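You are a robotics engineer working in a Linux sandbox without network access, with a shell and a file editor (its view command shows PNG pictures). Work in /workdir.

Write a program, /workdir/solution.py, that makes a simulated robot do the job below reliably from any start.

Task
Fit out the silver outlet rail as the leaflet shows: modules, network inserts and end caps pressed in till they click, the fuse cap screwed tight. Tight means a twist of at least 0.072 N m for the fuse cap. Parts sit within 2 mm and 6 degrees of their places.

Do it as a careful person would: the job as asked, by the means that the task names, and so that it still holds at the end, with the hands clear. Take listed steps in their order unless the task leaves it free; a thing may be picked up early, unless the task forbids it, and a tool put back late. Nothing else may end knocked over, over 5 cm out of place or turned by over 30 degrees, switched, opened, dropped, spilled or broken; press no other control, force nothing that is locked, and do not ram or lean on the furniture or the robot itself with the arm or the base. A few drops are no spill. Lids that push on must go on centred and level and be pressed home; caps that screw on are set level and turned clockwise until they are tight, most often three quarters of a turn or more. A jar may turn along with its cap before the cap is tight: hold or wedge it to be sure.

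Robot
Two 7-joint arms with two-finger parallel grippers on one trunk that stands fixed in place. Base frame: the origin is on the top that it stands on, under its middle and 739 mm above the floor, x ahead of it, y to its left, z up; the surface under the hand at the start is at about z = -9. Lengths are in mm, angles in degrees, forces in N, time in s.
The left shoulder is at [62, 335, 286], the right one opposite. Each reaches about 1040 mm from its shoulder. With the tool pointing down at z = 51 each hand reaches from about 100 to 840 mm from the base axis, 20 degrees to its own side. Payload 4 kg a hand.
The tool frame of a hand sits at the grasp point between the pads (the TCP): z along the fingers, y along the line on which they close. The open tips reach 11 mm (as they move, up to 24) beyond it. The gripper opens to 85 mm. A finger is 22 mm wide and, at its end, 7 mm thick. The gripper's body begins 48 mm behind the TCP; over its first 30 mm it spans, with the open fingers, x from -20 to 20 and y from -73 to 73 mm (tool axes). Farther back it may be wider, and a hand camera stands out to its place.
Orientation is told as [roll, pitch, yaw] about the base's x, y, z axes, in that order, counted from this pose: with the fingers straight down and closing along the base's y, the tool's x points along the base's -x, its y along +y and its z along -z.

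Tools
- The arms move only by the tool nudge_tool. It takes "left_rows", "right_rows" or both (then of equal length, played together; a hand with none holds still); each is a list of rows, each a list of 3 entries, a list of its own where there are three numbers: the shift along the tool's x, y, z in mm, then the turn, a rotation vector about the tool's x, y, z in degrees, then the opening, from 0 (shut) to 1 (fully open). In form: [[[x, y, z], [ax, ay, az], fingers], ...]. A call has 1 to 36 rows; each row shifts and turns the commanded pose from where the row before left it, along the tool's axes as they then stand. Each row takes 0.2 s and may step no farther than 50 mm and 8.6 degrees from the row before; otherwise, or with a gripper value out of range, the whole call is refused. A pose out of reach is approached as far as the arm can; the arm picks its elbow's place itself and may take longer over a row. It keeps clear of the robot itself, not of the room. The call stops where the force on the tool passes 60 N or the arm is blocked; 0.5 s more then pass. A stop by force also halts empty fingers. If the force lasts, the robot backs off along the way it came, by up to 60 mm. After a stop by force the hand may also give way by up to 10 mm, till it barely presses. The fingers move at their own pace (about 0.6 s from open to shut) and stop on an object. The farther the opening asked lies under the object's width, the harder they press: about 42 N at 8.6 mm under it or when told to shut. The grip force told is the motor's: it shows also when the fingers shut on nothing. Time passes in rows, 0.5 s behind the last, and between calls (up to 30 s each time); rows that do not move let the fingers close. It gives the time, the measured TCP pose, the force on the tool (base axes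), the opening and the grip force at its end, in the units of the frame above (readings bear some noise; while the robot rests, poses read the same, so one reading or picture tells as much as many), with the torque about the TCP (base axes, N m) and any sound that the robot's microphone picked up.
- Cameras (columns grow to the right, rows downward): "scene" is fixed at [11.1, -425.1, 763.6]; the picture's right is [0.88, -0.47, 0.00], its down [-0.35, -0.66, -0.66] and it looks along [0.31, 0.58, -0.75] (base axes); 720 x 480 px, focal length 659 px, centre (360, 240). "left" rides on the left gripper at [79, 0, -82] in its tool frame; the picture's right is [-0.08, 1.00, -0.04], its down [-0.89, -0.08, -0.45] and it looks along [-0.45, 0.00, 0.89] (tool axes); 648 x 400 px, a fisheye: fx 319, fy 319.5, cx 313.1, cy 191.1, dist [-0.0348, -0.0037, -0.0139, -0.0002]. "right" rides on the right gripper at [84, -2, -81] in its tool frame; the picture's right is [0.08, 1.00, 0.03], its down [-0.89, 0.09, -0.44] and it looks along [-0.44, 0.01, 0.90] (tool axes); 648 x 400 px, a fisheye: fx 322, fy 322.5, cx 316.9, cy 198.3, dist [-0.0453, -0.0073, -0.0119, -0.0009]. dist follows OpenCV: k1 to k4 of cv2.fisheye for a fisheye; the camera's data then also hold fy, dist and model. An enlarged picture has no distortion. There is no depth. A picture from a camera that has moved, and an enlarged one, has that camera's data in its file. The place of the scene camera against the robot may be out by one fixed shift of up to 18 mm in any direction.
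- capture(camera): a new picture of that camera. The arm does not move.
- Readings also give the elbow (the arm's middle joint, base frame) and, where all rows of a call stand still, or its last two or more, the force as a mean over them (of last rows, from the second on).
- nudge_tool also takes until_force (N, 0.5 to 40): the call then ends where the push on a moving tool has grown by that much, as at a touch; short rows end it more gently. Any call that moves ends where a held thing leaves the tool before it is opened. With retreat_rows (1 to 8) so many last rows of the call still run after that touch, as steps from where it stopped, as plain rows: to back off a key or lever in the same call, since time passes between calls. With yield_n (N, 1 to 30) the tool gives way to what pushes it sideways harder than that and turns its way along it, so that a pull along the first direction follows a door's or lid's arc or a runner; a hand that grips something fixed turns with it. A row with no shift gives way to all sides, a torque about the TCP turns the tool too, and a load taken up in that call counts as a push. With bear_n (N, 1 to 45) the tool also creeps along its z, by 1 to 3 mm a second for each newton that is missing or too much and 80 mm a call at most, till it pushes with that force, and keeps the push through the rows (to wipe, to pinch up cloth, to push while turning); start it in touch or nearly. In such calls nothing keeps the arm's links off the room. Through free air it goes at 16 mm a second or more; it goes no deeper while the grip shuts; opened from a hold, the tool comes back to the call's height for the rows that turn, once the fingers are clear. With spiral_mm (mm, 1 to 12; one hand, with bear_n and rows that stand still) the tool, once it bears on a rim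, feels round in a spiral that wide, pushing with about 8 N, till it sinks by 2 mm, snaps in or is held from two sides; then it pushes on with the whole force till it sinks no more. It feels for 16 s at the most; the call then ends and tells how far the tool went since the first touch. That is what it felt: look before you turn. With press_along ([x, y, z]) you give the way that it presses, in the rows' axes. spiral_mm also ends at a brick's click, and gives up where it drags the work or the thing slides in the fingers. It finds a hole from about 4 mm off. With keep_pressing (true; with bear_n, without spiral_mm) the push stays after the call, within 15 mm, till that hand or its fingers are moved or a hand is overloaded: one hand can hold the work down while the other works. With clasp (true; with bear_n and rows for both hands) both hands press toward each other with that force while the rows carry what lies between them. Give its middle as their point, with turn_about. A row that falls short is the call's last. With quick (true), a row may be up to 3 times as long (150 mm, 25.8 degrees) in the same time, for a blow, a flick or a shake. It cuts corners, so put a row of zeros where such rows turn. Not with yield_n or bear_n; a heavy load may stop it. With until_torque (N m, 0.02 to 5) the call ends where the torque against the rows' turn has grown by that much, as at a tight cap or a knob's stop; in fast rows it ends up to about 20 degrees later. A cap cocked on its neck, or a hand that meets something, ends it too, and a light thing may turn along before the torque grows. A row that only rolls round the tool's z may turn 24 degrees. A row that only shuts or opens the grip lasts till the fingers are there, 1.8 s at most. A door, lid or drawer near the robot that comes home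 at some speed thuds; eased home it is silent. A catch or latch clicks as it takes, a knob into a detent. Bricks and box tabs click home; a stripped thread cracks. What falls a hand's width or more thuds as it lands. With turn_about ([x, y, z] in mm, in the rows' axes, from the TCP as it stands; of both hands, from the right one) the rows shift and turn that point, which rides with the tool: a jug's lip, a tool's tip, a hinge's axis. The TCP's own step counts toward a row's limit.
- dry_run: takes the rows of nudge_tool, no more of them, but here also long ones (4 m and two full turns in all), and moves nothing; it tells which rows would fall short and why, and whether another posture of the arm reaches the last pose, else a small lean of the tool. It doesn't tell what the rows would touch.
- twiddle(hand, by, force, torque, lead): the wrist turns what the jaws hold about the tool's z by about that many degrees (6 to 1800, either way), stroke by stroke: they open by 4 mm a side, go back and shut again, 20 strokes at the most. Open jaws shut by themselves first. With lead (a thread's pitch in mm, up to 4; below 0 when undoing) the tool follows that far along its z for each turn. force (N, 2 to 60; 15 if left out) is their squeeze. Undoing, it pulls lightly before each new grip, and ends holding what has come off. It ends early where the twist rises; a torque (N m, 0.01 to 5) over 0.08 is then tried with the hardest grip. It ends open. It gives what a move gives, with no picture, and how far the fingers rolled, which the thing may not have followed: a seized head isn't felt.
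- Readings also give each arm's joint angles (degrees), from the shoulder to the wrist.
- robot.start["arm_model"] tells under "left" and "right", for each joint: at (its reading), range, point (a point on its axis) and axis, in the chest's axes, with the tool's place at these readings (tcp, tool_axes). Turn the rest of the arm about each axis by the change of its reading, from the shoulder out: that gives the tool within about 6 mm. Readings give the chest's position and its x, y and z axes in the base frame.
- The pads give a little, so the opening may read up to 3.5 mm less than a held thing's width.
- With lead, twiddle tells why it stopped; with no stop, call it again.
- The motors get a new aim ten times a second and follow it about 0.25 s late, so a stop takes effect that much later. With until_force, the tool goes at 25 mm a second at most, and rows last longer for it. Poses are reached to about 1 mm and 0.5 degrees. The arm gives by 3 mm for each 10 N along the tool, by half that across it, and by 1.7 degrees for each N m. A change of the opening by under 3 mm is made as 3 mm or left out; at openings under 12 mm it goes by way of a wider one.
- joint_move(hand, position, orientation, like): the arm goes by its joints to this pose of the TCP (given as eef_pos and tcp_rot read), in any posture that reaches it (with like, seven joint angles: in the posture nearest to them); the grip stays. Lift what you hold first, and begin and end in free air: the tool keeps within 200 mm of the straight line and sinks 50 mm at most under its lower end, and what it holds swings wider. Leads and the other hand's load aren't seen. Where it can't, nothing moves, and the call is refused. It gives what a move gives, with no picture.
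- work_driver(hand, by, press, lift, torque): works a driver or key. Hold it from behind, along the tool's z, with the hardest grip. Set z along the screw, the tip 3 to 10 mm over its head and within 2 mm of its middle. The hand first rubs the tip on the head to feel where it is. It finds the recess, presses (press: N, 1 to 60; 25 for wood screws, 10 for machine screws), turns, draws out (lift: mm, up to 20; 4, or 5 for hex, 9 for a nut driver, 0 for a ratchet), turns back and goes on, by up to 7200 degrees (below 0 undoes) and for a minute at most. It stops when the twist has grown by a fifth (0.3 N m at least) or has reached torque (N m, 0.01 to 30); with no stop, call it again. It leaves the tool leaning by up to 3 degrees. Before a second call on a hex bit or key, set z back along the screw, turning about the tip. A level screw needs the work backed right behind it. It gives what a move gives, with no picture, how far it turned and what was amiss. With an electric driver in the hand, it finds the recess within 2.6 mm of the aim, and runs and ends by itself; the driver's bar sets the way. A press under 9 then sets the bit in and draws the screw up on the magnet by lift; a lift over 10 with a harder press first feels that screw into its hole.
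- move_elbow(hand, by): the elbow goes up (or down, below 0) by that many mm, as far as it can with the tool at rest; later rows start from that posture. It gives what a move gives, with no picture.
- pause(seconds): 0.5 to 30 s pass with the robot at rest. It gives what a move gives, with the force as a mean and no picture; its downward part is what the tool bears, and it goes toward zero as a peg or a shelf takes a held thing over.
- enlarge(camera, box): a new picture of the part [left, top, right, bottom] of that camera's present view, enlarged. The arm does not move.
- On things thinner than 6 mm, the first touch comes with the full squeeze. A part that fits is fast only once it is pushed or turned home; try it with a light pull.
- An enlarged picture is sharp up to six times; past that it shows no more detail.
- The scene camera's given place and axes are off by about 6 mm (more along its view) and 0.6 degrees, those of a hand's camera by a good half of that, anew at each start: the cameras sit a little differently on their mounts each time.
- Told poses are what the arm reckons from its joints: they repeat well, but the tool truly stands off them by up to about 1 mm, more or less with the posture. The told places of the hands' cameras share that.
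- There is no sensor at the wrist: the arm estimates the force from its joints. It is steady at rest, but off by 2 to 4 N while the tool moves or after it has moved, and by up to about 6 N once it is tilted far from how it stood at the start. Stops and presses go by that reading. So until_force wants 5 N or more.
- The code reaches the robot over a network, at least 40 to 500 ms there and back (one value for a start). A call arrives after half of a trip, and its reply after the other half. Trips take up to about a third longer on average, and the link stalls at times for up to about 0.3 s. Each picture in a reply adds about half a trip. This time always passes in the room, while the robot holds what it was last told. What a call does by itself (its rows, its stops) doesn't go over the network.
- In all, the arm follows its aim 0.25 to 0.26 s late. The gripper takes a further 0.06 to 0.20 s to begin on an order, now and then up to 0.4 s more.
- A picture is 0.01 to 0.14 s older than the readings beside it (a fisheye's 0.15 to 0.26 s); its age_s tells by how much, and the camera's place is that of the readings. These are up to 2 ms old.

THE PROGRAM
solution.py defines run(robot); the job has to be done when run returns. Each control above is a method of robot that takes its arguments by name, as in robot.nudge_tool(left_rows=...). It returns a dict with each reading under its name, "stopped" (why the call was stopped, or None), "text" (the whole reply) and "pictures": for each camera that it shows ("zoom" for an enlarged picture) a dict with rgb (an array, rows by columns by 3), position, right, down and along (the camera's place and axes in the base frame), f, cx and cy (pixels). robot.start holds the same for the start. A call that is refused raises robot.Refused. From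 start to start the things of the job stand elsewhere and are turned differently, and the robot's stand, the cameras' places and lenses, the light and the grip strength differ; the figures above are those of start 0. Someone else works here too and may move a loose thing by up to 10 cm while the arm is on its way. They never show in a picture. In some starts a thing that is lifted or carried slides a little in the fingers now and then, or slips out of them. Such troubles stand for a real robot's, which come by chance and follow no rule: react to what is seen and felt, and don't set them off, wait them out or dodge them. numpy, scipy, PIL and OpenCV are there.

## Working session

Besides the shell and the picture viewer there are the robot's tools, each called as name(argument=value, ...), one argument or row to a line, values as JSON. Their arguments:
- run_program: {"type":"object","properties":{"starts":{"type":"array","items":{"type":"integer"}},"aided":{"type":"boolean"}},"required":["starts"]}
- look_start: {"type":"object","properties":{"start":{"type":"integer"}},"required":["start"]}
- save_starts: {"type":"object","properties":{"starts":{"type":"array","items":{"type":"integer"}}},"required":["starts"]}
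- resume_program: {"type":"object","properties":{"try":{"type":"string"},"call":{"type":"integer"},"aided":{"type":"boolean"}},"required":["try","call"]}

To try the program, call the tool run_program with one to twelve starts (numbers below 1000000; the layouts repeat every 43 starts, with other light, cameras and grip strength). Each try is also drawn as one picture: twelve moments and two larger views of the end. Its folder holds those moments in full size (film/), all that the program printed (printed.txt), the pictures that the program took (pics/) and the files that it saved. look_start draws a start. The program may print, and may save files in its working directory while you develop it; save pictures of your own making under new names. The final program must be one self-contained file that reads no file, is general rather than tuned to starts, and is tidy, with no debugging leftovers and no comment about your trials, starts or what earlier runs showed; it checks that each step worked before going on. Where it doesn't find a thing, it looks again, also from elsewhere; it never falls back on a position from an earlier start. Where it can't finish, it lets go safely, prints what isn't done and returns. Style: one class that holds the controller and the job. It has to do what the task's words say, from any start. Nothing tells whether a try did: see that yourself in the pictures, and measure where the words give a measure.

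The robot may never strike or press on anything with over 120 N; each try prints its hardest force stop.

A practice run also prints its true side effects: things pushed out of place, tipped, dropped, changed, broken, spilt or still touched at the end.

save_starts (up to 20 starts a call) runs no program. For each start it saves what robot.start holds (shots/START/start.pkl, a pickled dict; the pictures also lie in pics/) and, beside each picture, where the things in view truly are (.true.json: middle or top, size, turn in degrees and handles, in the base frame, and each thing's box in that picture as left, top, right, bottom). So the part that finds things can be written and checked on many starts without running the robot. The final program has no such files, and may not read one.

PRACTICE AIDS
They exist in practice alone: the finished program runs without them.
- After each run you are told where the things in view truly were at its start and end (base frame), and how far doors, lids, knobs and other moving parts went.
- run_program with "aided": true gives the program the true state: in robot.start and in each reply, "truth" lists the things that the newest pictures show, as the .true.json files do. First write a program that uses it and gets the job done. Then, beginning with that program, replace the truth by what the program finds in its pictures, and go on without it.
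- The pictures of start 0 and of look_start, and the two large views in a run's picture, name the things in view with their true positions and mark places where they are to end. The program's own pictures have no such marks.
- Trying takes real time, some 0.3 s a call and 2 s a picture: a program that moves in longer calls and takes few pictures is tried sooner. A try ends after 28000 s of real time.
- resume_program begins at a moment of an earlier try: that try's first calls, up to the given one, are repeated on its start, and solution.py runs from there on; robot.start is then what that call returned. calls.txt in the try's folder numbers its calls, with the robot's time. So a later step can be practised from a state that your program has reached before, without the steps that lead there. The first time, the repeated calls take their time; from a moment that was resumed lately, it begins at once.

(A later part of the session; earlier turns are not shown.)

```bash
        """The height of the board or the bench under some points, with the step between them eased."""
        inner = placed(enlarged([box([-255, -115, -500], [255, 115, 500])], self.scale), self.board)
        return self.board[2, 3] - BOARD_THICKNESS * self.scale * np.clip(distance_to(inner, points) / 30, 0, 1)

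    def furnish(self, leaflet, half_width):
        """Sets out what the arms have to keep clear of."""
        self.room = fixtures(shifted(self.board, -BOARD_THICKNESS * self.scale * Z))
        self.room.append(box([-half_width, -10, -120], [half_width, 305, 3], leaflet))
        self.attainable = {hand: elbow_range(hand, self.joints(hand), self.room) for hand in MIRROR}

    # ----- Looking -----

    def view_of(self, picture, camera):
        blind = [piece for hand in MIRROR for piece in self.arm(hand)[:7 if hand == camera else None]]
        view = make_view(picture, camera, blind)
        view.pose = view.told @ self.mounts[camera]
        return view

    def photo(self, hand, target, radius):
        """An enlarged picture of what lies within a radius of a point."""
        whole = make_view(self.robot.start['pictures'][hand])
        whole.pose = self.tool(hand) @ self.brackets[hand] @ self.mounts[hand]
        rim = np.column_stack([disc(2 * radius), np.zeros(24)]) @ align(Z, whole.pose[:3, 3] - target).T
        pixels, size = project(whole, target + rim), np.array(whole.rgb.shape[1::-1])
        side = int(np.clip(np.ptp(pixels, axis=0).mean(), 70, 310))
        corner = np.clip(pixels.mean(0) - side / 2, 0, size - side).astype(int)
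        reply = self.robot.enlarge(camera=hand, box=[*corner.tolist(), *(corner + side).tolist()])
        view = self.view_of(reply['pictures']['zoom'], hand)
        points = apply(self.board, np.mgrid[-255:256:15, -30:121:15, 0:1].reshape(3, -1).T * self.scale)
        points = points[in_sight(view, points)]
        if len(points) > 150:
            samples = sample(smoothed(view, 2), project(view, points)[None])
            self.greys[hand] = (np.exp(np.median(samples, (0, 1))) - 40) * BOARD_TINT
        view.grey = self.greys.get(hand, view.grey)
        return view

    def viewpoint(self, hand, target, distance, yaw, tilt):
        """The tool pose that has a point in the free part of the camera's view."""
        axes = tool_axes(yaw, tilt)
        pose = frame(target - axes @ (self.brackets[hand][:3, 3] + distance * unit(Z - X / 3.5)), axes)
        return self.raised(pose, self.carried(hand))

    def look_from(self, hand, target, distance, yaw, tilt, radius, latitude=180):
        """A picture of a point, taken as nearly as the arm allows with that yaw and tilt."""
        changes = itertools.product(range(-latitude, latitude + 1, 20), (0, -15, 15, -30, 30), (1, 0.85, 1.2))
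        changes = sorted((change for change in changes if abs(change[1]) < latitude / 2),
                         key=lambda change: abs(change[0]) + 3 * abs(change[1]) + 200 * abs(change[2] - 1))
        self.go_to_any(hand, (self.viewpoint(hand, target, distance * farther, yaw + around, tilt + lean)
                              for around, lean, farther in changes), alone=True)
        return self.photo(hand, target, radius)

    def look_at(self, target, distance, angles, radius, latitude=180):
        """A picture of a point by either hand, from one of some yaws and tilts: a list of one, or of none."""
        for hand, (yaw, tilt) in itertools.product(self.hands(), angles):
            with contextlib.suppress(Setback):
                return [self.look_from(hand, target, distance, yaw, tilt, radius, latitude)]
        return []

    def tour(self, hand):
        """Pictures of the board and the rail from several sides."""
        side, facing, views = -MIRROR[hand][1], heading(self.board[:3, 1]), []
        stations = [([side * 175, 20, 0], 340, 60, -5), ([side * 110, -75, 30], 170, 75, 40),
                    ([side * 10, 60, 0], 340, 120, 0), ([side * 20, -75, 30], 190, 175, -20),
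                    ([side * 175, 70, 0], 340, 190, 0), ([side * 90, -75, 30], 170, 265, 0)]
        for aim, distance, yaw, tilt in stations:
            with contextlib.suppress(Setback):
                views.append(self.look_from(hand, apply(self.board, aim), distance, facing + side * yaw, tilt,
                                            distance / 2))
        return views

    def first_sight(self):
        """Finds the board roughly, before anything moves. Gives the views that it took."""
        pictures = self.robot.start['pictures']
        for _ in range(3):
            views = [self.view_of(picture, camera) for camera, picture in pictures.items()]
            guesses = [guess for view in views for guess in board_guesses(view)]
            score, self.board, self.scale, _ = find_board(views, guesses)
            if score > 0.42:
                return views
            for hand in MIRROR:
                self.move(hand, [shifted(self.tool(hand), [-20, 50, 0] * MIRROR[hand])])
            pictures = {camera: self.robot.capture(camera=camera)['pictures'][camera] for camera in pictures}
        raise Setback('the board is not to be seen')

    def survey(self):
        """Measures the board, the rail and the cameras' mounts, reads the leaflet and finds the parts."""
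        first = self.first_sight()
        self.furnish(self.board @ frame([0, 145, 0], turn(X * 60)), 320)
        self.ceiling = self.board[2, 3] + 70
        views = self.tour('right') + self.tour('left')
        guesses = [(self.board @ frame(X * shift), self.scale) for shift in range(-45, 46, 15)]
        _, self.board, scale, mounts = find_board(first + views, guesses)
        for view in views:
            view.pose = view.told @ mounts[view.camera]
        ways_round = [self.board @ frame(RAIL_ON_BOARD * scale) @ yawed(yaw) for yaw in (0, 180)]
        rail = max(ways_round, key=lambda pose: edge_match(scaled(rail_shape(), scale), pose, views, 2)[0])
        self.rail, self.scale, finer = calibrate(rail_shape(), rail, scale, views, [4, 3, 2, 1.5, 1, 1, 0.7, 0.7], 6)
        self.mounts, self.bare_rail = {**mounts, **finer}, scaled(rail_shape(), self.scale)
        if judge(self.bare_rail, self.rail, views).edges < 0.4:
            raise Setback('the rail is not to be seen')
        self.board[2, 3] = self.rail[2, 3]
        self.ceiling = self.rail[2, 3] + 60 * self.scale + 8
        self.seats = seats_for(self.read_leaflet(views), self.scale)
        for seat in self.seats:
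            shape = scaled(part_shape(seat.kind), self.scale)
            self.parts.append(Record(kind=seat.kind, shape=shape, holds=holds_of(seat.kind, shape), pose=self.board,
                                     known=False, certain=False, views=[], seat=None))
        self.spot(views, apply(self.board, [[x, y, 0] for x in (-350, 320) for y in (-130, 190)]), 60)

    def read_leaflet(self, views):
        """Finds the leaflet and tells the order of modules that it shows."""
        facing = heading(self.board[:3, 1])
        _, leaflet = find_leaflet(self.overviews(views), self.board, self.things()[2:])
        for aside, radius in ((0, 110), (40, 170), (-40, 170), (180, 170)):
            fresh = self.look_at(apply(leaflet, PLAN_ON_LEAFLET), 300, [(facing + aside, -15)], radius)
            views += fresh
            score, leaflet = find_leaflet(self.overviews(views), self.board, self.things()[2:])
            clarity, order = read_order(fresh[0], leaflet) if fresh else (0, None)
            if score > 0.4 and clarity > 0.55:
                self.furnish(leaflet, 222)
                return order
        raise Setback('the leaflet cannot be read')

    def overviews(self, views):
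        return [view for view in views if view.pose[2, 3] > self.board[2, 3] + 235] or views

    def spot(self, views, corners, margin):
        """Finds, around some points, those parts whose places are not known. Dark ones come last."""
        for dark in (False, True):
            sought = [part for part in self.parts if not (part.seat or part.known) and (part.kind in DARK) == dark]
            if not sought or not views:
                continue
            area = make_area(self.overviews(views), corners, margin, 2, self.things()[2:])
            area.grid[..., 2] = self.ground(area.grid)
            for part in sought:
                found = sightings(part.shape, views, area, self.things() + self.room[-1:])
                if found:
                    gaps = [differing(part.shape, other.pose, found[0].pose) for other in found]
                    rivals = [other.weight for other, (way, angle) in zip(found, gaps) if way < 20 and angle > 30]
                    part.pose, part.known, part.views = found[0].pose, True, views
                    part.certain = found[0].weight - max(rivals, default=0) > 60

    def look_for(self, part):
        """Looks for a part around where it was last, then all over the bench."""
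        part.known = False
        aims = [[x, y, 0] for y in (60, -170) for x in (0, -220, 200, -400)]
        last = apply(part.pose, part.shape.middle) * [1, 1, 0] + self.board[2, 3] * Z
        for aim in [last] + sorted(apply(self.board, aims), key=lambda aim: np.linalg.norm(aim - last)):
            views = []
            for around, tilt in ((0, 25), (40, -8)):
                yaw = heading(-self.tool(self.hands()[0])[:3, 0]) + around
                views += self.look_at(aim, 300, [(yaw, tilt)], 160)
            self.drop_stale(views)
            self.spot(views, [aim], 210)
            if part.known:
                return
        raise Setback('it is nowhere to be seen')

    def drop_stale(self, views):
        """Forgets the places of loose parts that fresh views do not show there."""
        for part in self.parts:
            if part.known and not part.seat:
                others, points = self.things(part), apply(part.pose, part.shape.spots)
                showing = [view for view in views if in_sight(view, points, others).mean() > 0.7]
                part.known = not showing or self.resight(part, showing).credible

    def resight(self, part, views):
        """A loose part as fresh views show it, if it is about where it was."""
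        others = self.things(part)
        pose, _ = fit_pose(part.shape, part.pose, views, [5, 3, 2, 1.5, 1], [2, 2, 0.4, 1.5, 1.5, 4], screens=others)
        return judge(part.shape, pose, views, others)

    def examine(self, part):
        """Looks at a part from both of its ends, to tell which way it lies."""
        middle, views = apply(part.pose, part.shape.middle), []
        yaw = heading(part.pose[:3, 2 if abs(part.pose[2, 2]) < 0.7 else 0])
        for toward in (yaw, yaw + 180):
            angles = sorted([(toward, -27), (toward + 180, 52)],
                            key=lambda pair: apart(frame(axes=tool_axes(*pair)), self.tool(self.hands()[0]))[1])
            views += self.look_at(middle, 210, angles, 55, 40)
        part.known = False
        self.spot(part.views + views, [middle], 55)
        part.certain = True

    def refit_rail(self, views, screens=()):
        """Follows the rail, which lies loose, by what is fitted in it and what shows of it."""
        shape = joined(self.bare_rail, [(part.shape, part.seat.place) for part in self.parts
                                        if part.seat and part.seat.done])
        holders = placed(enlarged(board_boxes()[2:], self.scale), self.board)
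        loose = [piece for part in self.parts if part.known and not part.seat
                 for piece in placed(part.shape.boxes, part.pose)]
        screens, fits = [*screens, *holders, *loose], []
        for reaches, spread in (([2, 1.5, 1, 0.7], 1), ([9, 7, 5, 3, 2, 1.5, 1, 0.7], 5)):
            pose, _ = fit_pose(shape, self.rail, views, reaches, [spread, spread, 0.01, 0.01, 0.01, spread / 3],
                               screens=screens)
            fits.append(judge(shape, pose, views, screens, 0.7))
        best = max(fits, key=lambda fit: fit.edges)
        if best.edges > 0.3:
            self.board, self.rail = best.pose @ inverse(self.rail) @ self.board, best.pose
        return best.edges > 0.3

    def grip_seen(self, hand, part, grip, view):
        """The tool's pose in the frame of the part that it holds, which may have slid or turned in the fingers."""
        tool, fits = self.tool(hand), []
        pads = apply(tool, Z * (tip_reach(self.opening(hand)) - 5))
        for swing, slide in [(0, 0)] + list(itertools.product((0, -10, 10, -22, 22, -35, 35), (0, 5))):
            guess = moved(tool @ inverse(grip), np.append(-Z * slide, tool[:3, 1] * swing), pads)
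            pose, _ = fit_pose(part.shape, guess, [view], [4, 3, 2, 1.5, 1, 0.7, 0.7], [2, 0.7, 2, 0.7, 5, 0.7],
                               tool[:3, :3])
            fits.append(judge(part.shape, pose, [view], tolerance=0.7))
            if fits[0].edges > 0.6:
                break
        best = max(fits, key=lambda fit: fit.edges + 0.04 * (fit is fits[0]))
        return inverse(best.pose) @ tool if best.edges > 0.3 else grip
E
cat > src/o_planning.py <<'E'
    # ----- Planning -----

    def pick_costs(self, part, start, hold, memo):
        """For each place of a hold, what it costs to take a part that lies so, and the opening to come with."""
        key = start.tobytes(), id(hold)
        if key not in memo:
            tool, shifts = start @ frame(axes=hold.axes), hold.places @ start[:3, :3].T
            things, extras = self.things(part) + self.room, np.array([15, 9, 5.5])
            costs = np.array([tightness(room_for(tool, shifts, [hold.width, hold.width + extra], things)) + 8 / extra
                              for extra in extras])
            memo[key] = hold.costs + costs.min(0), hold.width + extras[costs.argmin(0)]
        return memo[key]

    def leave_costs(self, part, end, hold, seat):
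        """For each place of a hold, what it costs to leave a part so, and whether the hold can press it home."""
        tool, shifts = end @ frame(axes=hold.axes), hold.places @ end[:3, :3].T
        things, openings = self.things(part) + self.room, [hold.width - 2, hold.width + LETTING_GO]
        home = tightness(room_for(tool, shifts, openings, things))
        if not seat:
            return home, np.zeros(len(home), bool)
        firm = (hold.levers < 2.5) & (hold.areas > (0 if part.shape.round else 120)) & (tool[2, 2] < -0.98)
        home = np.where(firm, home, np.inf)
        short = 1.2 + tightness(room_for(tool, shifts + Z * (seat.stand - 1.5), openings, things))
        return np.minimum(home, short), home < short

    def effort(self, hand, take, leave, opening, memo):
        """How much trouble it is for an arm to come down to one pose and then to another."""
        sets = [self.joints(hand)[None]]
        for tool in (take, leave):
            key = hand, tool.round(1).tobytes()
            if key not in memo:
                memo[key] = self.postures(hand, descent(tool, 60), gripper_boxes(opening))
            if len(memo[key]) == 0:
                return np.inf
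            sets.append(memo[key])
        there, onward = (cdist(a * JOINT_COST, b * JOINT_COST) for a, b in itertools.pairwise(sets))
        changeover = 0.4 * (OTHER[hand] not in self.parked)
        return (there.T / 500 + onward / 200).min() + changeover + sum(1.5 / len(joints) for joints in sets[1:])

    def plan_carry(self, part, start, ends, seat, memo):
        """The best way to take a part from one pose to one of some others, or None."""
        options = [(lean_cost(start[:3, :3] @ hold.axes), hold) for hold in part.holds]
        options = [(cost + 1.3 * lean_cost(end[:3, :3] @ hold.axes), hold, end)
                   for cost, hold in options if cost < np.inf for end in ends]
        plans = [Record(cost=np.inf)]
        for cost, hold, end in sorted(options, key=lambda option: option[0]):
            if cost + 2.5 >= min(plan.cost for plan in plans) or len(plans) > 40:
                break
            if not spread_out(hold) or self.pick_costs(part, start, hold, memo)[0].min() == np.inf:
                continue
            taking, openings = self.pick_costs(part, start, hold, memo)
            leaving, presses = self.leave_costs(part, end, hold, seat)
            index = np.argmin(taking + leaving)
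            grip, cost = frame(hold.places[index], hold.axes), cost + taking[index] + leaving[index]
            for hand in MIRROR if cost < np.inf else ():
                total = cost + self.effort(hand, start @ grip, end @ grip, openings[index], memo)
                if total < np.inf:
                    plans.append(Record(cost=total + 1.5 * self.failures.count((hand, id(hold))), hand=hand, hold=hold,
                                        grip=grip, opening=openings[index], end=end, seat=seat, presses=presses[index]))
        return min(plans[1:], key=lambda plan: plan.cost, default=None)

    def free_rests(self, part, toward):
        """Poses in which a part could be set down, on level ground in the open, best near a point."""
        inner, outer = ([box([-270 - rim, -130 - rim, -9], [270 + rim, 130 + rim, 9])] for rim in (-38, 45))
        grid = np.mgrid[-420:301:15, -240:181:15, 0:1].reshape(3, -1).T
        points = apply(self.board, grid[(distance_to(inner, grid) < 0) | (distance_to(outer, grid) > 0)] * self.scale)
        points[:, 2] = self.ground(points)
        openness = distance_to(self.things(part)[1:] + self.room[1:] + self.shunned, points + Z * 8)
        merit = np.minimum(openness, 110) - np.linalg.norm(points - toward, axis=1) / 6
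        spots = []
        for index in np.argsort(-merit):
            if openness[index] > part.shape.radius + 14 and points[index, 0] > 110 and all(
                    np.linalg.norm(points[index] - spot) > 90 for spot in spots):
                spots.append(points[index])
        rests = resting_poses(part.shape)
        return [[shifted(yawed(yaw) @ rest, spot) for spot in spots[:7]
                 for yaw in sorted(range(0, 360, 30), key=lambda yaw: apart(yawed(yaw) @ rest, part.pose)[1])]
                for rest in (rests[:2] + rests[3:] if part.shape.round else rests)]

    def plan_seating(self, part, start, seat, memo):
        ends = [self.rail @ frame(seat.place) @ yawed(yaw) for yaw in range(0, 360, 45 if part.shape.round else 180)]
        return self.plan_carry(part, start, ends, seat, memo)

    def plan_detour(self, part, seat, memo):
        """A way to set a part down so that it can be fitted from there, or else at least somewhere in the open."""
        fallback = None
        for rests in self.free_rests(part, (part.pose[:3, 3] + apply(self.rail, seat.place)) / 2):
            for rest in rests:
                plan = self.plan_carry(part, part.pose, [rest], None, memo)
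                if plan and (seat.kind != part.kind or self.plan_seating(part, rest, seat, memo)):
                    return plan
                fallback = fallback or plan
        return fallback

    def next_carry(self, part, seat):
        """What to carry next, and how: the part to its seat, the part to a better place, or a neighbour away."""
        memo = {}
        plan = self.plan_seating(part, part.pose, seat, memo) or self.plan_detour(part, seat, memo)
        if plan:
            return part, plan
        loose = [other for other in self.parts if other.known and not other.seat and other is not part]
        for other in sorted(loose, key=lambda other: apart(other.pose, part.pose)[0]):
            plan = apart(other.pose, part.pose)[0] < 100 and self.plan_detour(other, seat, memo)
            if plan:
                return other, plan
        part.known = False
        raise Setback('no hand can take it')
E
cat > src/p_handling.py <<'E'
    # ----- Handling -----

    def pick(self, part, plan):
        """Takes a part up, after a last look at it from just above."""
        hand = plan.hand
        self.park(OTHER[hand])
        self.asked[hand] = plan.opening
        self.travel(hand, descent(part.pose @ plan.grip))
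        sighting = self.resight(part, [self.photo(hand, apply(part.pose, part.shape.middle), 60)])
        if sighting.credible:
            part.pose = sighting.pose
        elif not any(apart(part.pose, pose)[0] < 4 for pose in self.doubted):
            part.known = False
            self.doubted.append(part.pose)
            raise Setback('it is not where it was')
        above, tool = descent(part.pose @ plan.grip)
        self.move(hand, [above])
        part.known = False
        if self.feel(hand, tool) > 2.5:
            raise Setback('something is in the way of the fingers')
        self.set_fingers(hand, plan.hold.width - 12 if plan.hold.width > 25 else 0)
        if not -5 < self.opening(hand) - plan.hold.width < 3:
            raise Setback('the fingers did not close on it')
        self.load[hand] = placed(part.shape.boxes, inverse(plan.grip))
        self.move(hand, [shifted(tool, way_up(tool) * 10), above], 15)

    def let_go(self, hand, width):
        """Opens the fingers just enough and draws them up and clear."""
        self.relax(hand)
        self.set_fingers(hand, width + LETTING_GO)
        self.load[hand] = []
        self.withdraw(hand)

    def set_down(self, part, plan):
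        """Stands a held part on the board or the bench."""
        hand = plan.hand
        self.travel(hand, descent(plan.end @ plan.grip))
        view = self.photo(hand, apply(self.tool(hand) @ inverse(plan.grip), part.shape.middle), 45)
        plan.grip = self.grip_seen(hand, part, plan.grip, view)
        self.move(hand, descent(plan.end @ plan.grip)[:1])
        if self.feel(hand, shifted(plan.end @ plan.grip, -2 * Z)) > 6:
            self.shunned.append(box([-25] * 3, [25] * 3, plan.end))
            raise Setback('the place to set it down is taken')
        self.let_go(hand, plan.hold.width)
        part.pose, part.known, part.certain, part.views = plan.end, True, True, []

    def put_away(self, part, plan):
        """Sets a held part down wherever it can be, when what was planned for it fell through."""
        hand, things = plan.hand, self.things(part) + self.room
        part.pose = self.tool(hand) @ inverse(plan.grip)
        rests = (rest for rests in self.free_rests(part, part.pose[:3, 3]) for rest in rests
                 if lean_cost((rest @ plan.grip)[:3, :3]) < np.inf
                 and room_for(rest @ plan.grip, np.zeros((1, 3)), [plan.hold.width + LETTING_GO], things)[0] > 0
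                 and len(self.postures(hand, descent(rest @ plan.grip), gripper_boxes(plan.opening))))
        for plan.end in itertools.islice(rests, 0, 40, 8):
            if self.load[hand]:
                with contextlib.suppress(Setback):
                    self.withdraw(hand)
                    self.set_down(part, plan)

    def line_up(self, part, plan):
        """Sees how a part sits in the hand over its seat. Gives the tool's pose that has it home."""
        hand, seated = plan.hand, inverse(self.rail) @ plan.end
        for _ in range(3):
            self.travel(hand, [shifted(plan.end @ plan.grip, Z * lift) for lift in (40, plan.seat.stand)])
            before, held = plan.end @ plan.grip, self.tool(hand) @ inverse(plan.grip)
            view = self.photo(hand, (apply(held, part.shape.middle) + apply(plan.end, Z * plan.seat.entry)) / 2, 62)
            plan.grip = self.grip_seen(hand, part, plan.grip, view)
            self.load[hand] = placed(part.shape.boxes, inverse(plan.grip))
            self.refit_rail([view], placed([(middle, half + 2) for middle, half in self.load[hand]], self.tool(hand)))
            plan.end = self.rail @ seated
            if max(apart(before, plan.end @ plan.grip)) < 5:
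                break
        return plan.end @ plan.grip

    def set_in(self, part, plan):
        """Sets a held part into its seat, and presses it home if the hold allows."""
        hand, seat = plan.hand, plan.seat
        for attempt in range(3):
            home = self.line_up(part, plan)
            lifts = np.arange(0, seat.entry, 0.5)
            gaps = room_for(home, np.outer(lifts, Z), [plan.hold.width - 2], self.things(part) + self.room)
            lowest_lift = lifts[gaps > 0.4].min(initial=seat.entry)
            if lowest_lift > seat.stand + 1:
                raise Setback('it has shifted too far in the fingers')
            self.move(hand, [shifted(home, Z * (self.tool(hand) - home)[2, 3])])
            mouth = shifted(home, Z * (seat.entry + 3))
            if self.feel(hand, mouth) < 1.5:
                self.settle(hand, mouth)
                self.feel(hand, shifted(home, Z * lowest_lift), 2)
            if attempt and abs((self.tool(hand) - home)[2, 3] - seat.entry) < 3:
                self.bear(hand, 8, spiral_mm=3)
            if (self.tool(hand) - home)[2, 3] < seat.entry - 4:
                seat.done = plan.presses and lowest_lift == 0 and not part.shape.round and self.click(hand)
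                part.seat = seat
                return self.let_go(hand, plan.hold.width)
            self.withdraw(hand)
        raise Setback('it does not go in')

    def click(self, hand):
        """Presses down harder and harder until a click is heard."""
        for force in (18, 32, 45):
            self.bear(hand, force)
            if self.heard_click():
                return True
        self.play(hand, [(-1.2 * self.tool(hand)[2, :3], np.zeros(3))] * 2)
        return self.heard_click()

    def carry(self, part, plan):
        """Takes a part where the plan says. Whatever happens, the hand ends empty and clear."""
        hand = plan.hand
        try:
            self.pick(part, plan)
            if plan.seat:
                self.set_in(part, plan)
            else:
                self.set_down(part, plan)
        except Setback:
            self.failures.append((hand, id(plan.hold)))
            if self.load[hand]:
                self.put_away(part, plan)
            if not part.known and not part.seat:
                part.pose = self.tool(hand) @ inverse(plan.grip)
            if self.asked[hand] < plan.hold.width:
                self.let_go(hand, max(plan.hold.width, self.opening(hand)))
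            self.withdraw(hand)
            raise

    def come_over(self, part, tools, opening):
        """Brings a hand over the first of some tool poses that has room and can be reached. Gives both."""
        things = self.things(part) + self.room
        for tool in tools:
            for hand in self.hands() if room_for(tool, np.zeros((1, 3)), [opening], things)[0] > 1.5 else ():
                if len(self.postures(hand, descent(tool, 30), gripper_boxes(opening))) > 1:
                    with contextlib.suppress(Setback):
                        self.park(OTHER[hand])
                        self.set_fingers(hand, opening)
                        self.travel(hand, descent(tool, 30))
                        return hand, tool
        raise Setback('no hand gets to its seat')

    def press_home(self, part):
        """Presses a part that stands in its seat with the fingertips, either side of its face."""
        top = self.pose_of(part) @ frame(Z * (MODULE_HEIGHT * self.scale if part.kind in PITCHES
                                               else 2 * part.shape.middle[2]))
        opening = 0 if part.kind == 'insert' else 33 * self.scale
        tools = [top @ frame(X * aside, tool_axes(yaw, tilt))
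                 @ frame([np.sign(tilt) * PAD_WIDTH / 2, 0, -tip_reach(opening)])
                 for tilt in (0, 10, -10, 20, -20, 30, -30, 40) for yaw in range(0, 360, 180 if opening else 90)
                 for aside in (0, -3, 3)]
        here = self.tool(self.hands()[0])
        hand, tool = self.come_over(part, sorted(tools, key=lambda tool: 20 * angle_between(tool[:3, 2], -Z)
                                                 + round(apart(tool, here)[1])), opening)
        self.feel(hand, shifted(tool, Z * (part.seat.entry + 3)))
        self.feel(hand, shifted(tool, -3 * Z), 3)
        if (self.tool(hand) - tool)[2, 3] < part.seat.entry - 2.5:
            part.seat.done = self.heard_click() or self.click(hand) or (self.tool(hand) - tool)[2, 3] < 1.5
        self.relax(hand)
        self.withdraw(hand)

    def screw_tight(self, part):
        """Turns the fuse cap clockwise until the twist rises."""
        width = 2 * part.shape.boxes[1][1][0]
        knob = apply(self.pose_of(part), Z * (11.7 * self.scale + 5.5 + tip_reach(width)))
        yaw = heading(-self.tool(self.hands()[0])[:3, 0])
        tools = [frame(knob, tool_axes(yaw + around)) for around in (0, 60, -60, 120, -120, 180)]
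        hand, tool = self.come_over(part, tools, width + 10)
        if self.feel(hand, tool) < 2:
            self.settle(hand, tool)
            for _ in range(4):
                self.command('twiddle', hand=hand, by=720, force=25, torque=0.1, lead=1.5)
                if 'twist' in self.state['text']:
                    part.seat.done = True
                    break
        self.withdraw(hand)
E
cat > src/q_job.py <<'E'
    # ----- The job -----

    def advance(self, seat):
        """Takes the next step toward having a seat's part home."""
        part = next((part for part in self.parts if part.seat is seat), None)
        if part and part.shape.round:
            return self.screw_tight(part)
        if part:
            return self.press_home(part)
        place = self.rail @ frame(seat.place)
        part = min((part for part in self.parts if part.kind == seat.kind and not part.seat),
                   key=lambda part: (not part.known, apart(part.pose, place)[0]))
        if not part.known:
            self.look_for(part)
        if not part.certain:
            self.examine(part)
        if part.known:
            self.carry(*self.next_carry(part, seat))

    def fit_out(self):
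        self.survey()
        for seat in self.seats:
            for _ in range(9):
                if not seat.done:
                    try:
                        self.advance(seat)
                    except Setback as setback:
                        print(f'{seat.kind}: {setback}')
        for hand in MIRROR:
            self.park(hand)


def run(robot):
    RailFitter(robot).fit_out()
E
python - <<'E'
p='/workdir/src/m_controller.py'; t=open(p).read()
t=t.replace("""                         for hand in MIRROR}

""","""                         for hand in MIRROR}
        self.greys = {}
        self.board = self.rail = self.bare_rail = self.scale = None
        self.seats, self.parts = [], []
        self.failures, self.doubted, self.shunned = [], [], []

""")
t=t.replace("""            raise Setback(f'{control} was refused: {refusal}') from refusal
""","""            raise Setback(f'{control} was refused: {refusal}') from refusal
        for hand in MIRROR:
            if self.load[hand] and self.asked[hand] < self.held[hand] and self.opening(hand) < self.held[hand] - 6 \\
                    or self.load[hand] and 'left the tool' in (self.state['stopped'] or ''):
                self.load[hand] = []
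                raise Setback('it slipped out of the fingers')
""") if 0 else t
t=t.replace("""            raise Setback(f'{control} was refused: {refusal}') from refusal
""","""            raise Setback(f'{control} was refused: {refusal}') from refusal
        for hand in MIRROR:
            if self.load[hand] and ('left the tool' in self.state['text'] or self.opening(hand) < self.asked[hand] + 2):
                self.load[hand] = []
                raise Setback('it slipped out of the fingers')
""")
t=t.replace("""    def raised(self, pose, carried):
        \"\"\"The pose lifted as far as needed to pass over everything on the board.\"\"\"
        lowest = min(middle[2, 3] - np.abs(middle[2, :3]) @ half for middle, half in placed(carried, pose))
        return shifted(pose, Z * max(0.0, self.ceiling - lowest))
""","""    def feel(self, hand, pose, step=5.0):
        \"\"\"Moves to a pose unless something is touched on the way. Tells how far short it ends.\"\"\"
        self.steer(hand, [pose], step, until_force=9)
        return apart(self.tool(hand), pose)[0]

    def settle(self, hand, pose):
        \"\"\"Makes up the last fraction of a mm.\"\"\"
        for _ in range(3):
            if max(apart(self.tool(hand), pose)) > 0.3:
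                self.steer(hand, [pose, pose])

    def bear(self, hand, force, **options):
        \"\"\"Pushes straight down.\"\"\"
        self.stay(hand, 7, bear_n=force, press_along=(-self.tool(hand)[2, :3]).tolist(), **options)

    def relax(self, hand):
        \"\"\"Takes back the push that the arm's give has stored.\"\"\"
        if np.linalg.norm(self.force(hand)) > 8:
            self.play(hand, [(self.force(hand) @ self.tool(hand)[:3, :3] * GIVE / 2, np.zeros(3))] * 2)

    def heard_click(self):
        return any(line.startswith('heard') and ('snap' in line or 'click' in line)
                   for line in self.state['text'].splitlines())

    def raised(self, pose, carried):
        \"\"\"The pose lifted as far as needed to pass over everything on the board.\"\"\"
        return shifted(pose, Z * max(0.0, self.ceiling - lowest(placed(carried, pose))))

    def withdraw(self, hand):
        here = self.tool(hand)
        rise = (self.raised(here, self.carried(hand)) - here)[2, 3]
        if rise > 1:
            self.move(hand, [shifted(here, way_up(here) * rise)], 15)
""")
t=t.replace("""    def go_to_any(self, hand, poses):
        \"\"\"Goes to the first of some poses that the arm can get to.\"\"\"""","""    def go_to_any(self, hand, poses, alone=False):
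        \"\"\"Goes to the first of some poses that the arm can get to; if alone, with the other arm parked.\"\"\"""")
t=t.replace("""            with contextlib.suppress(Setback):
                return self.travel(hand, [pose])""","""            if alone:
                self.park(OTHER[hand])
            with contextlib.suppress(Setback):
                return self.travel(hand, [pose])""")
t=t.replace("""    def command(self""","""    def hands(self):
        \"\"\"The hands, the one that is at work first.\"\"\"
        return sorted(MIRROR, key=lambda hand: hand in self.parked)

    def command(self""")
t=t.replace("""            if apart(here, above)[0] > 1:
                self.move(hand, [above])
""","""            self.withdraw(hand)
""")
open(p,'w').write(t)
p='/workdir/src/p_handling.py'; t=open(p).read()
t=t.replace("""        self.relax(hand)
        self.set_fingers(hand, width + LETTING_GO)
        self.load[hand] = []
""","""        self.load[hand] = []
        self.relax(hand)
        self.set_fingers(hand, width + LETTING_GO)
""")
open(p,'w').write(t)
p='/workdir/src/d_arm.py'; t=open(p).read()
t=t.replace("WIDEST = 85.0\n","WIDEST = 85.0\nGIVE = np.array([0.15, 0.15, 0.3])\n")
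open(p,'w').write(t)
p='/workdir/src/a_geometry.py'; t=open(p).read()
t=t.replace("def align(",'''def heading(vector):
    return float(np.degrees(np.arctan2(vector[1], vector[0])))


def align(''')
open(p,'w').write(t)
p='/workdir/src/b_shapes.py'; t=open(p).read()
t=t.replace("COLOURS = [*HUES, *SHADES]\n","COLOURS = [*HUES, *SHADES]\nDARK = ('black', 'grey', 'fuse cap')\nBOARD_TINT = np.float32([1.06, 1, 1])\n")
open(p,'w').write(t)
E
cat > t_plan.py <<'E'
from fake import *
from t_true import kind_of
ORDER=['black','grey','white','white','red','green','yellow','teal']
def world(n):
    f=Fake(n); b=RailFitter(f); _,b.board,s=true_room(n); b.scale=s; b.ceiling=b.board[2,3]+60*s+8
    T=lib_show.load(n); L=[t for t in T+lib_show.load(n%43) if 'leaflet' in t['name']][0]
    b.furnish(frame([*L['centre'][:2],b.board[2,3]],turn(Z*L['yaw']))@frame([0,-96,0],turn(X*58)),222)
    b.rail=b.board@frame(RAIL_ON_BOARD*s); b.bare_rail=scaled(rail_shape(),s); b.seats=seats_for(ORDER,s); rng=np.random.default_rng(n)
    for t in T:
        k=kind_of(t['name'])
        if k and not any(p.kind==k and np.linalg.norm(apply(p.pose,p.shape.middle)-t['centre'])<9 for p in b.parts):
            sh=scaled(part_shape(k),s); rest=resting_poses(sh); h=t['foot_top_z'][1]-t['foot_top_z'][0]
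            r=rest[0] if t['tilt']<30 else rest[3] if t['tilt']>150 else min(rest[1:2 if sh.round else 3],key=lambda r:abs(highest(placed(sh.boxes,r))-h))
            p=yawed(t['yaw'])@r; p=shifted(p,(t['centre']-apply(p,sh.middle))*[1,1,0]); p=shifted(p,Z*(b.board[2,3] if t['tilt']%90 not in(0,84) or t['foot_top_z'][0]>b.board[2,3]-3 else b.board[2,3]-6*s))
            b.parts.append(Record(kind=k,shape=sh,holds=holds_of(k,sh),pose=p,known=True,certain=True,views=[],seat=None))
    return f,b
def tilt(T): return int(round(np.degrees(np.arcsin(T[2,0]))))
if __name__=='__main__':
  for n in map(int,sys.argv[1:]):
    f,b=world(n); out=[]; t00=time.time()
    for seat in b.seats:
        for it in range(5):
            c=[p for p in b.parts if p.kind==seat.kind and not p.seat]
            if not c: out.append(seat.kind+' none;'); break
            t0=time.time()
            try:
                p,pl=b.next_carry(c[0],seat); dt=time.time()-t0
                i=np.argmin(np.linalg.norm(pl.hold.places-pl.grip[:3,3],axis=1))
                plain=pl.presses and not tilt(p.pose@pl.grip)
                out.append('%s %s'%(p.kind[:3],pl.hand[0])+('' if plain else ' %s %d>%d a%d%s'%('xyz'[abs(pl.grip[:3,1]).argmax()],tilt(p.pose@pl.grip),tilt(pl.end@pl.grip),pl.hold.areas[i],'' if pl.seat else ' DOWN%d'%angle_between(pl.end[:3,2],Z)))+(' %.0fs'%dt if dt>4 else '')+';')
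                b.park(OTHER[pl.hand]); b.asked[pl.hand]=pl.opening; b.travel(pl.hand,descent(p.pose@pl.grip)); b.travel(pl.hand,descent(pl.end@pl.grip))
            except Setback as e:
                out.append('FAIL %s %s;'%(seat.kind,e)); c[0].known=True
                if 'no hand' in str(e): c[0].seat=seat; break
                b.failures.append((pl.hand,id(pl.hold))); continue
            p.pose=pl.end
            if pl.seat: p.seat=seat; break
    print(n,'%.0fs'%(time.time()-t00),*out,flush=True)
E
python t_plan.py 0 2 & python t_plan.py 3 49; wait
```

```text
3 11s bla l y -24>60 a196; gre l y 10>10 a149; whi l; whi l; red l; gre l; yel l; tea l; fus r; ins r y 0>0 a219 DOWN89; ins r y -30>60 a70; ins l y -30>60 a113 DOWN0; ins l x 0>0 a160; end l z 0>0 a286 DOWN89; end l y -30>60 a210; end l;
49 28s bla l; gre l y -35>61 a147 DOWN84; gre l y 49>-35 a174; whi l; whi l; red l; gre l; yel l; tea l; fus l; ins r y 45>-45 a87 DOWN0; ins r x 0>0 a160; ins l z 45>45 a55 DOWN89 17s; ins r y -30>60 a86 DOWN0; ins r x 0>0 a160; end l y -30>60 a210; end l y 60>-30 a191;
0 42s bla r; gre l y 0>0 a189; whi l x 0>0 a84; whi l; red l; gre l; yel l; tea l; fus l; ins l y 0>0 a190 DOWN89; ins r y -30>60 a55; ins l z -40>50 a55 DOWN89 30s; ins l x -30>60 a57; end r y -45>45 a165 DOWN0; end r; end r;
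2 60s bla r y -24>60 a187; gre l y 10>10 a149; whi r; whi r; red l; gre l; yel l; tea l; fus r; ins r y -30>60 a70; ins r z 60>-30 a81 DOWN89 30s; ins r x -30>60 a86; end r y 40>-50 a112 DOWN0; end r; end l y 20>20 a262 DOWN89 22s; end r y -40>50 a85;
```

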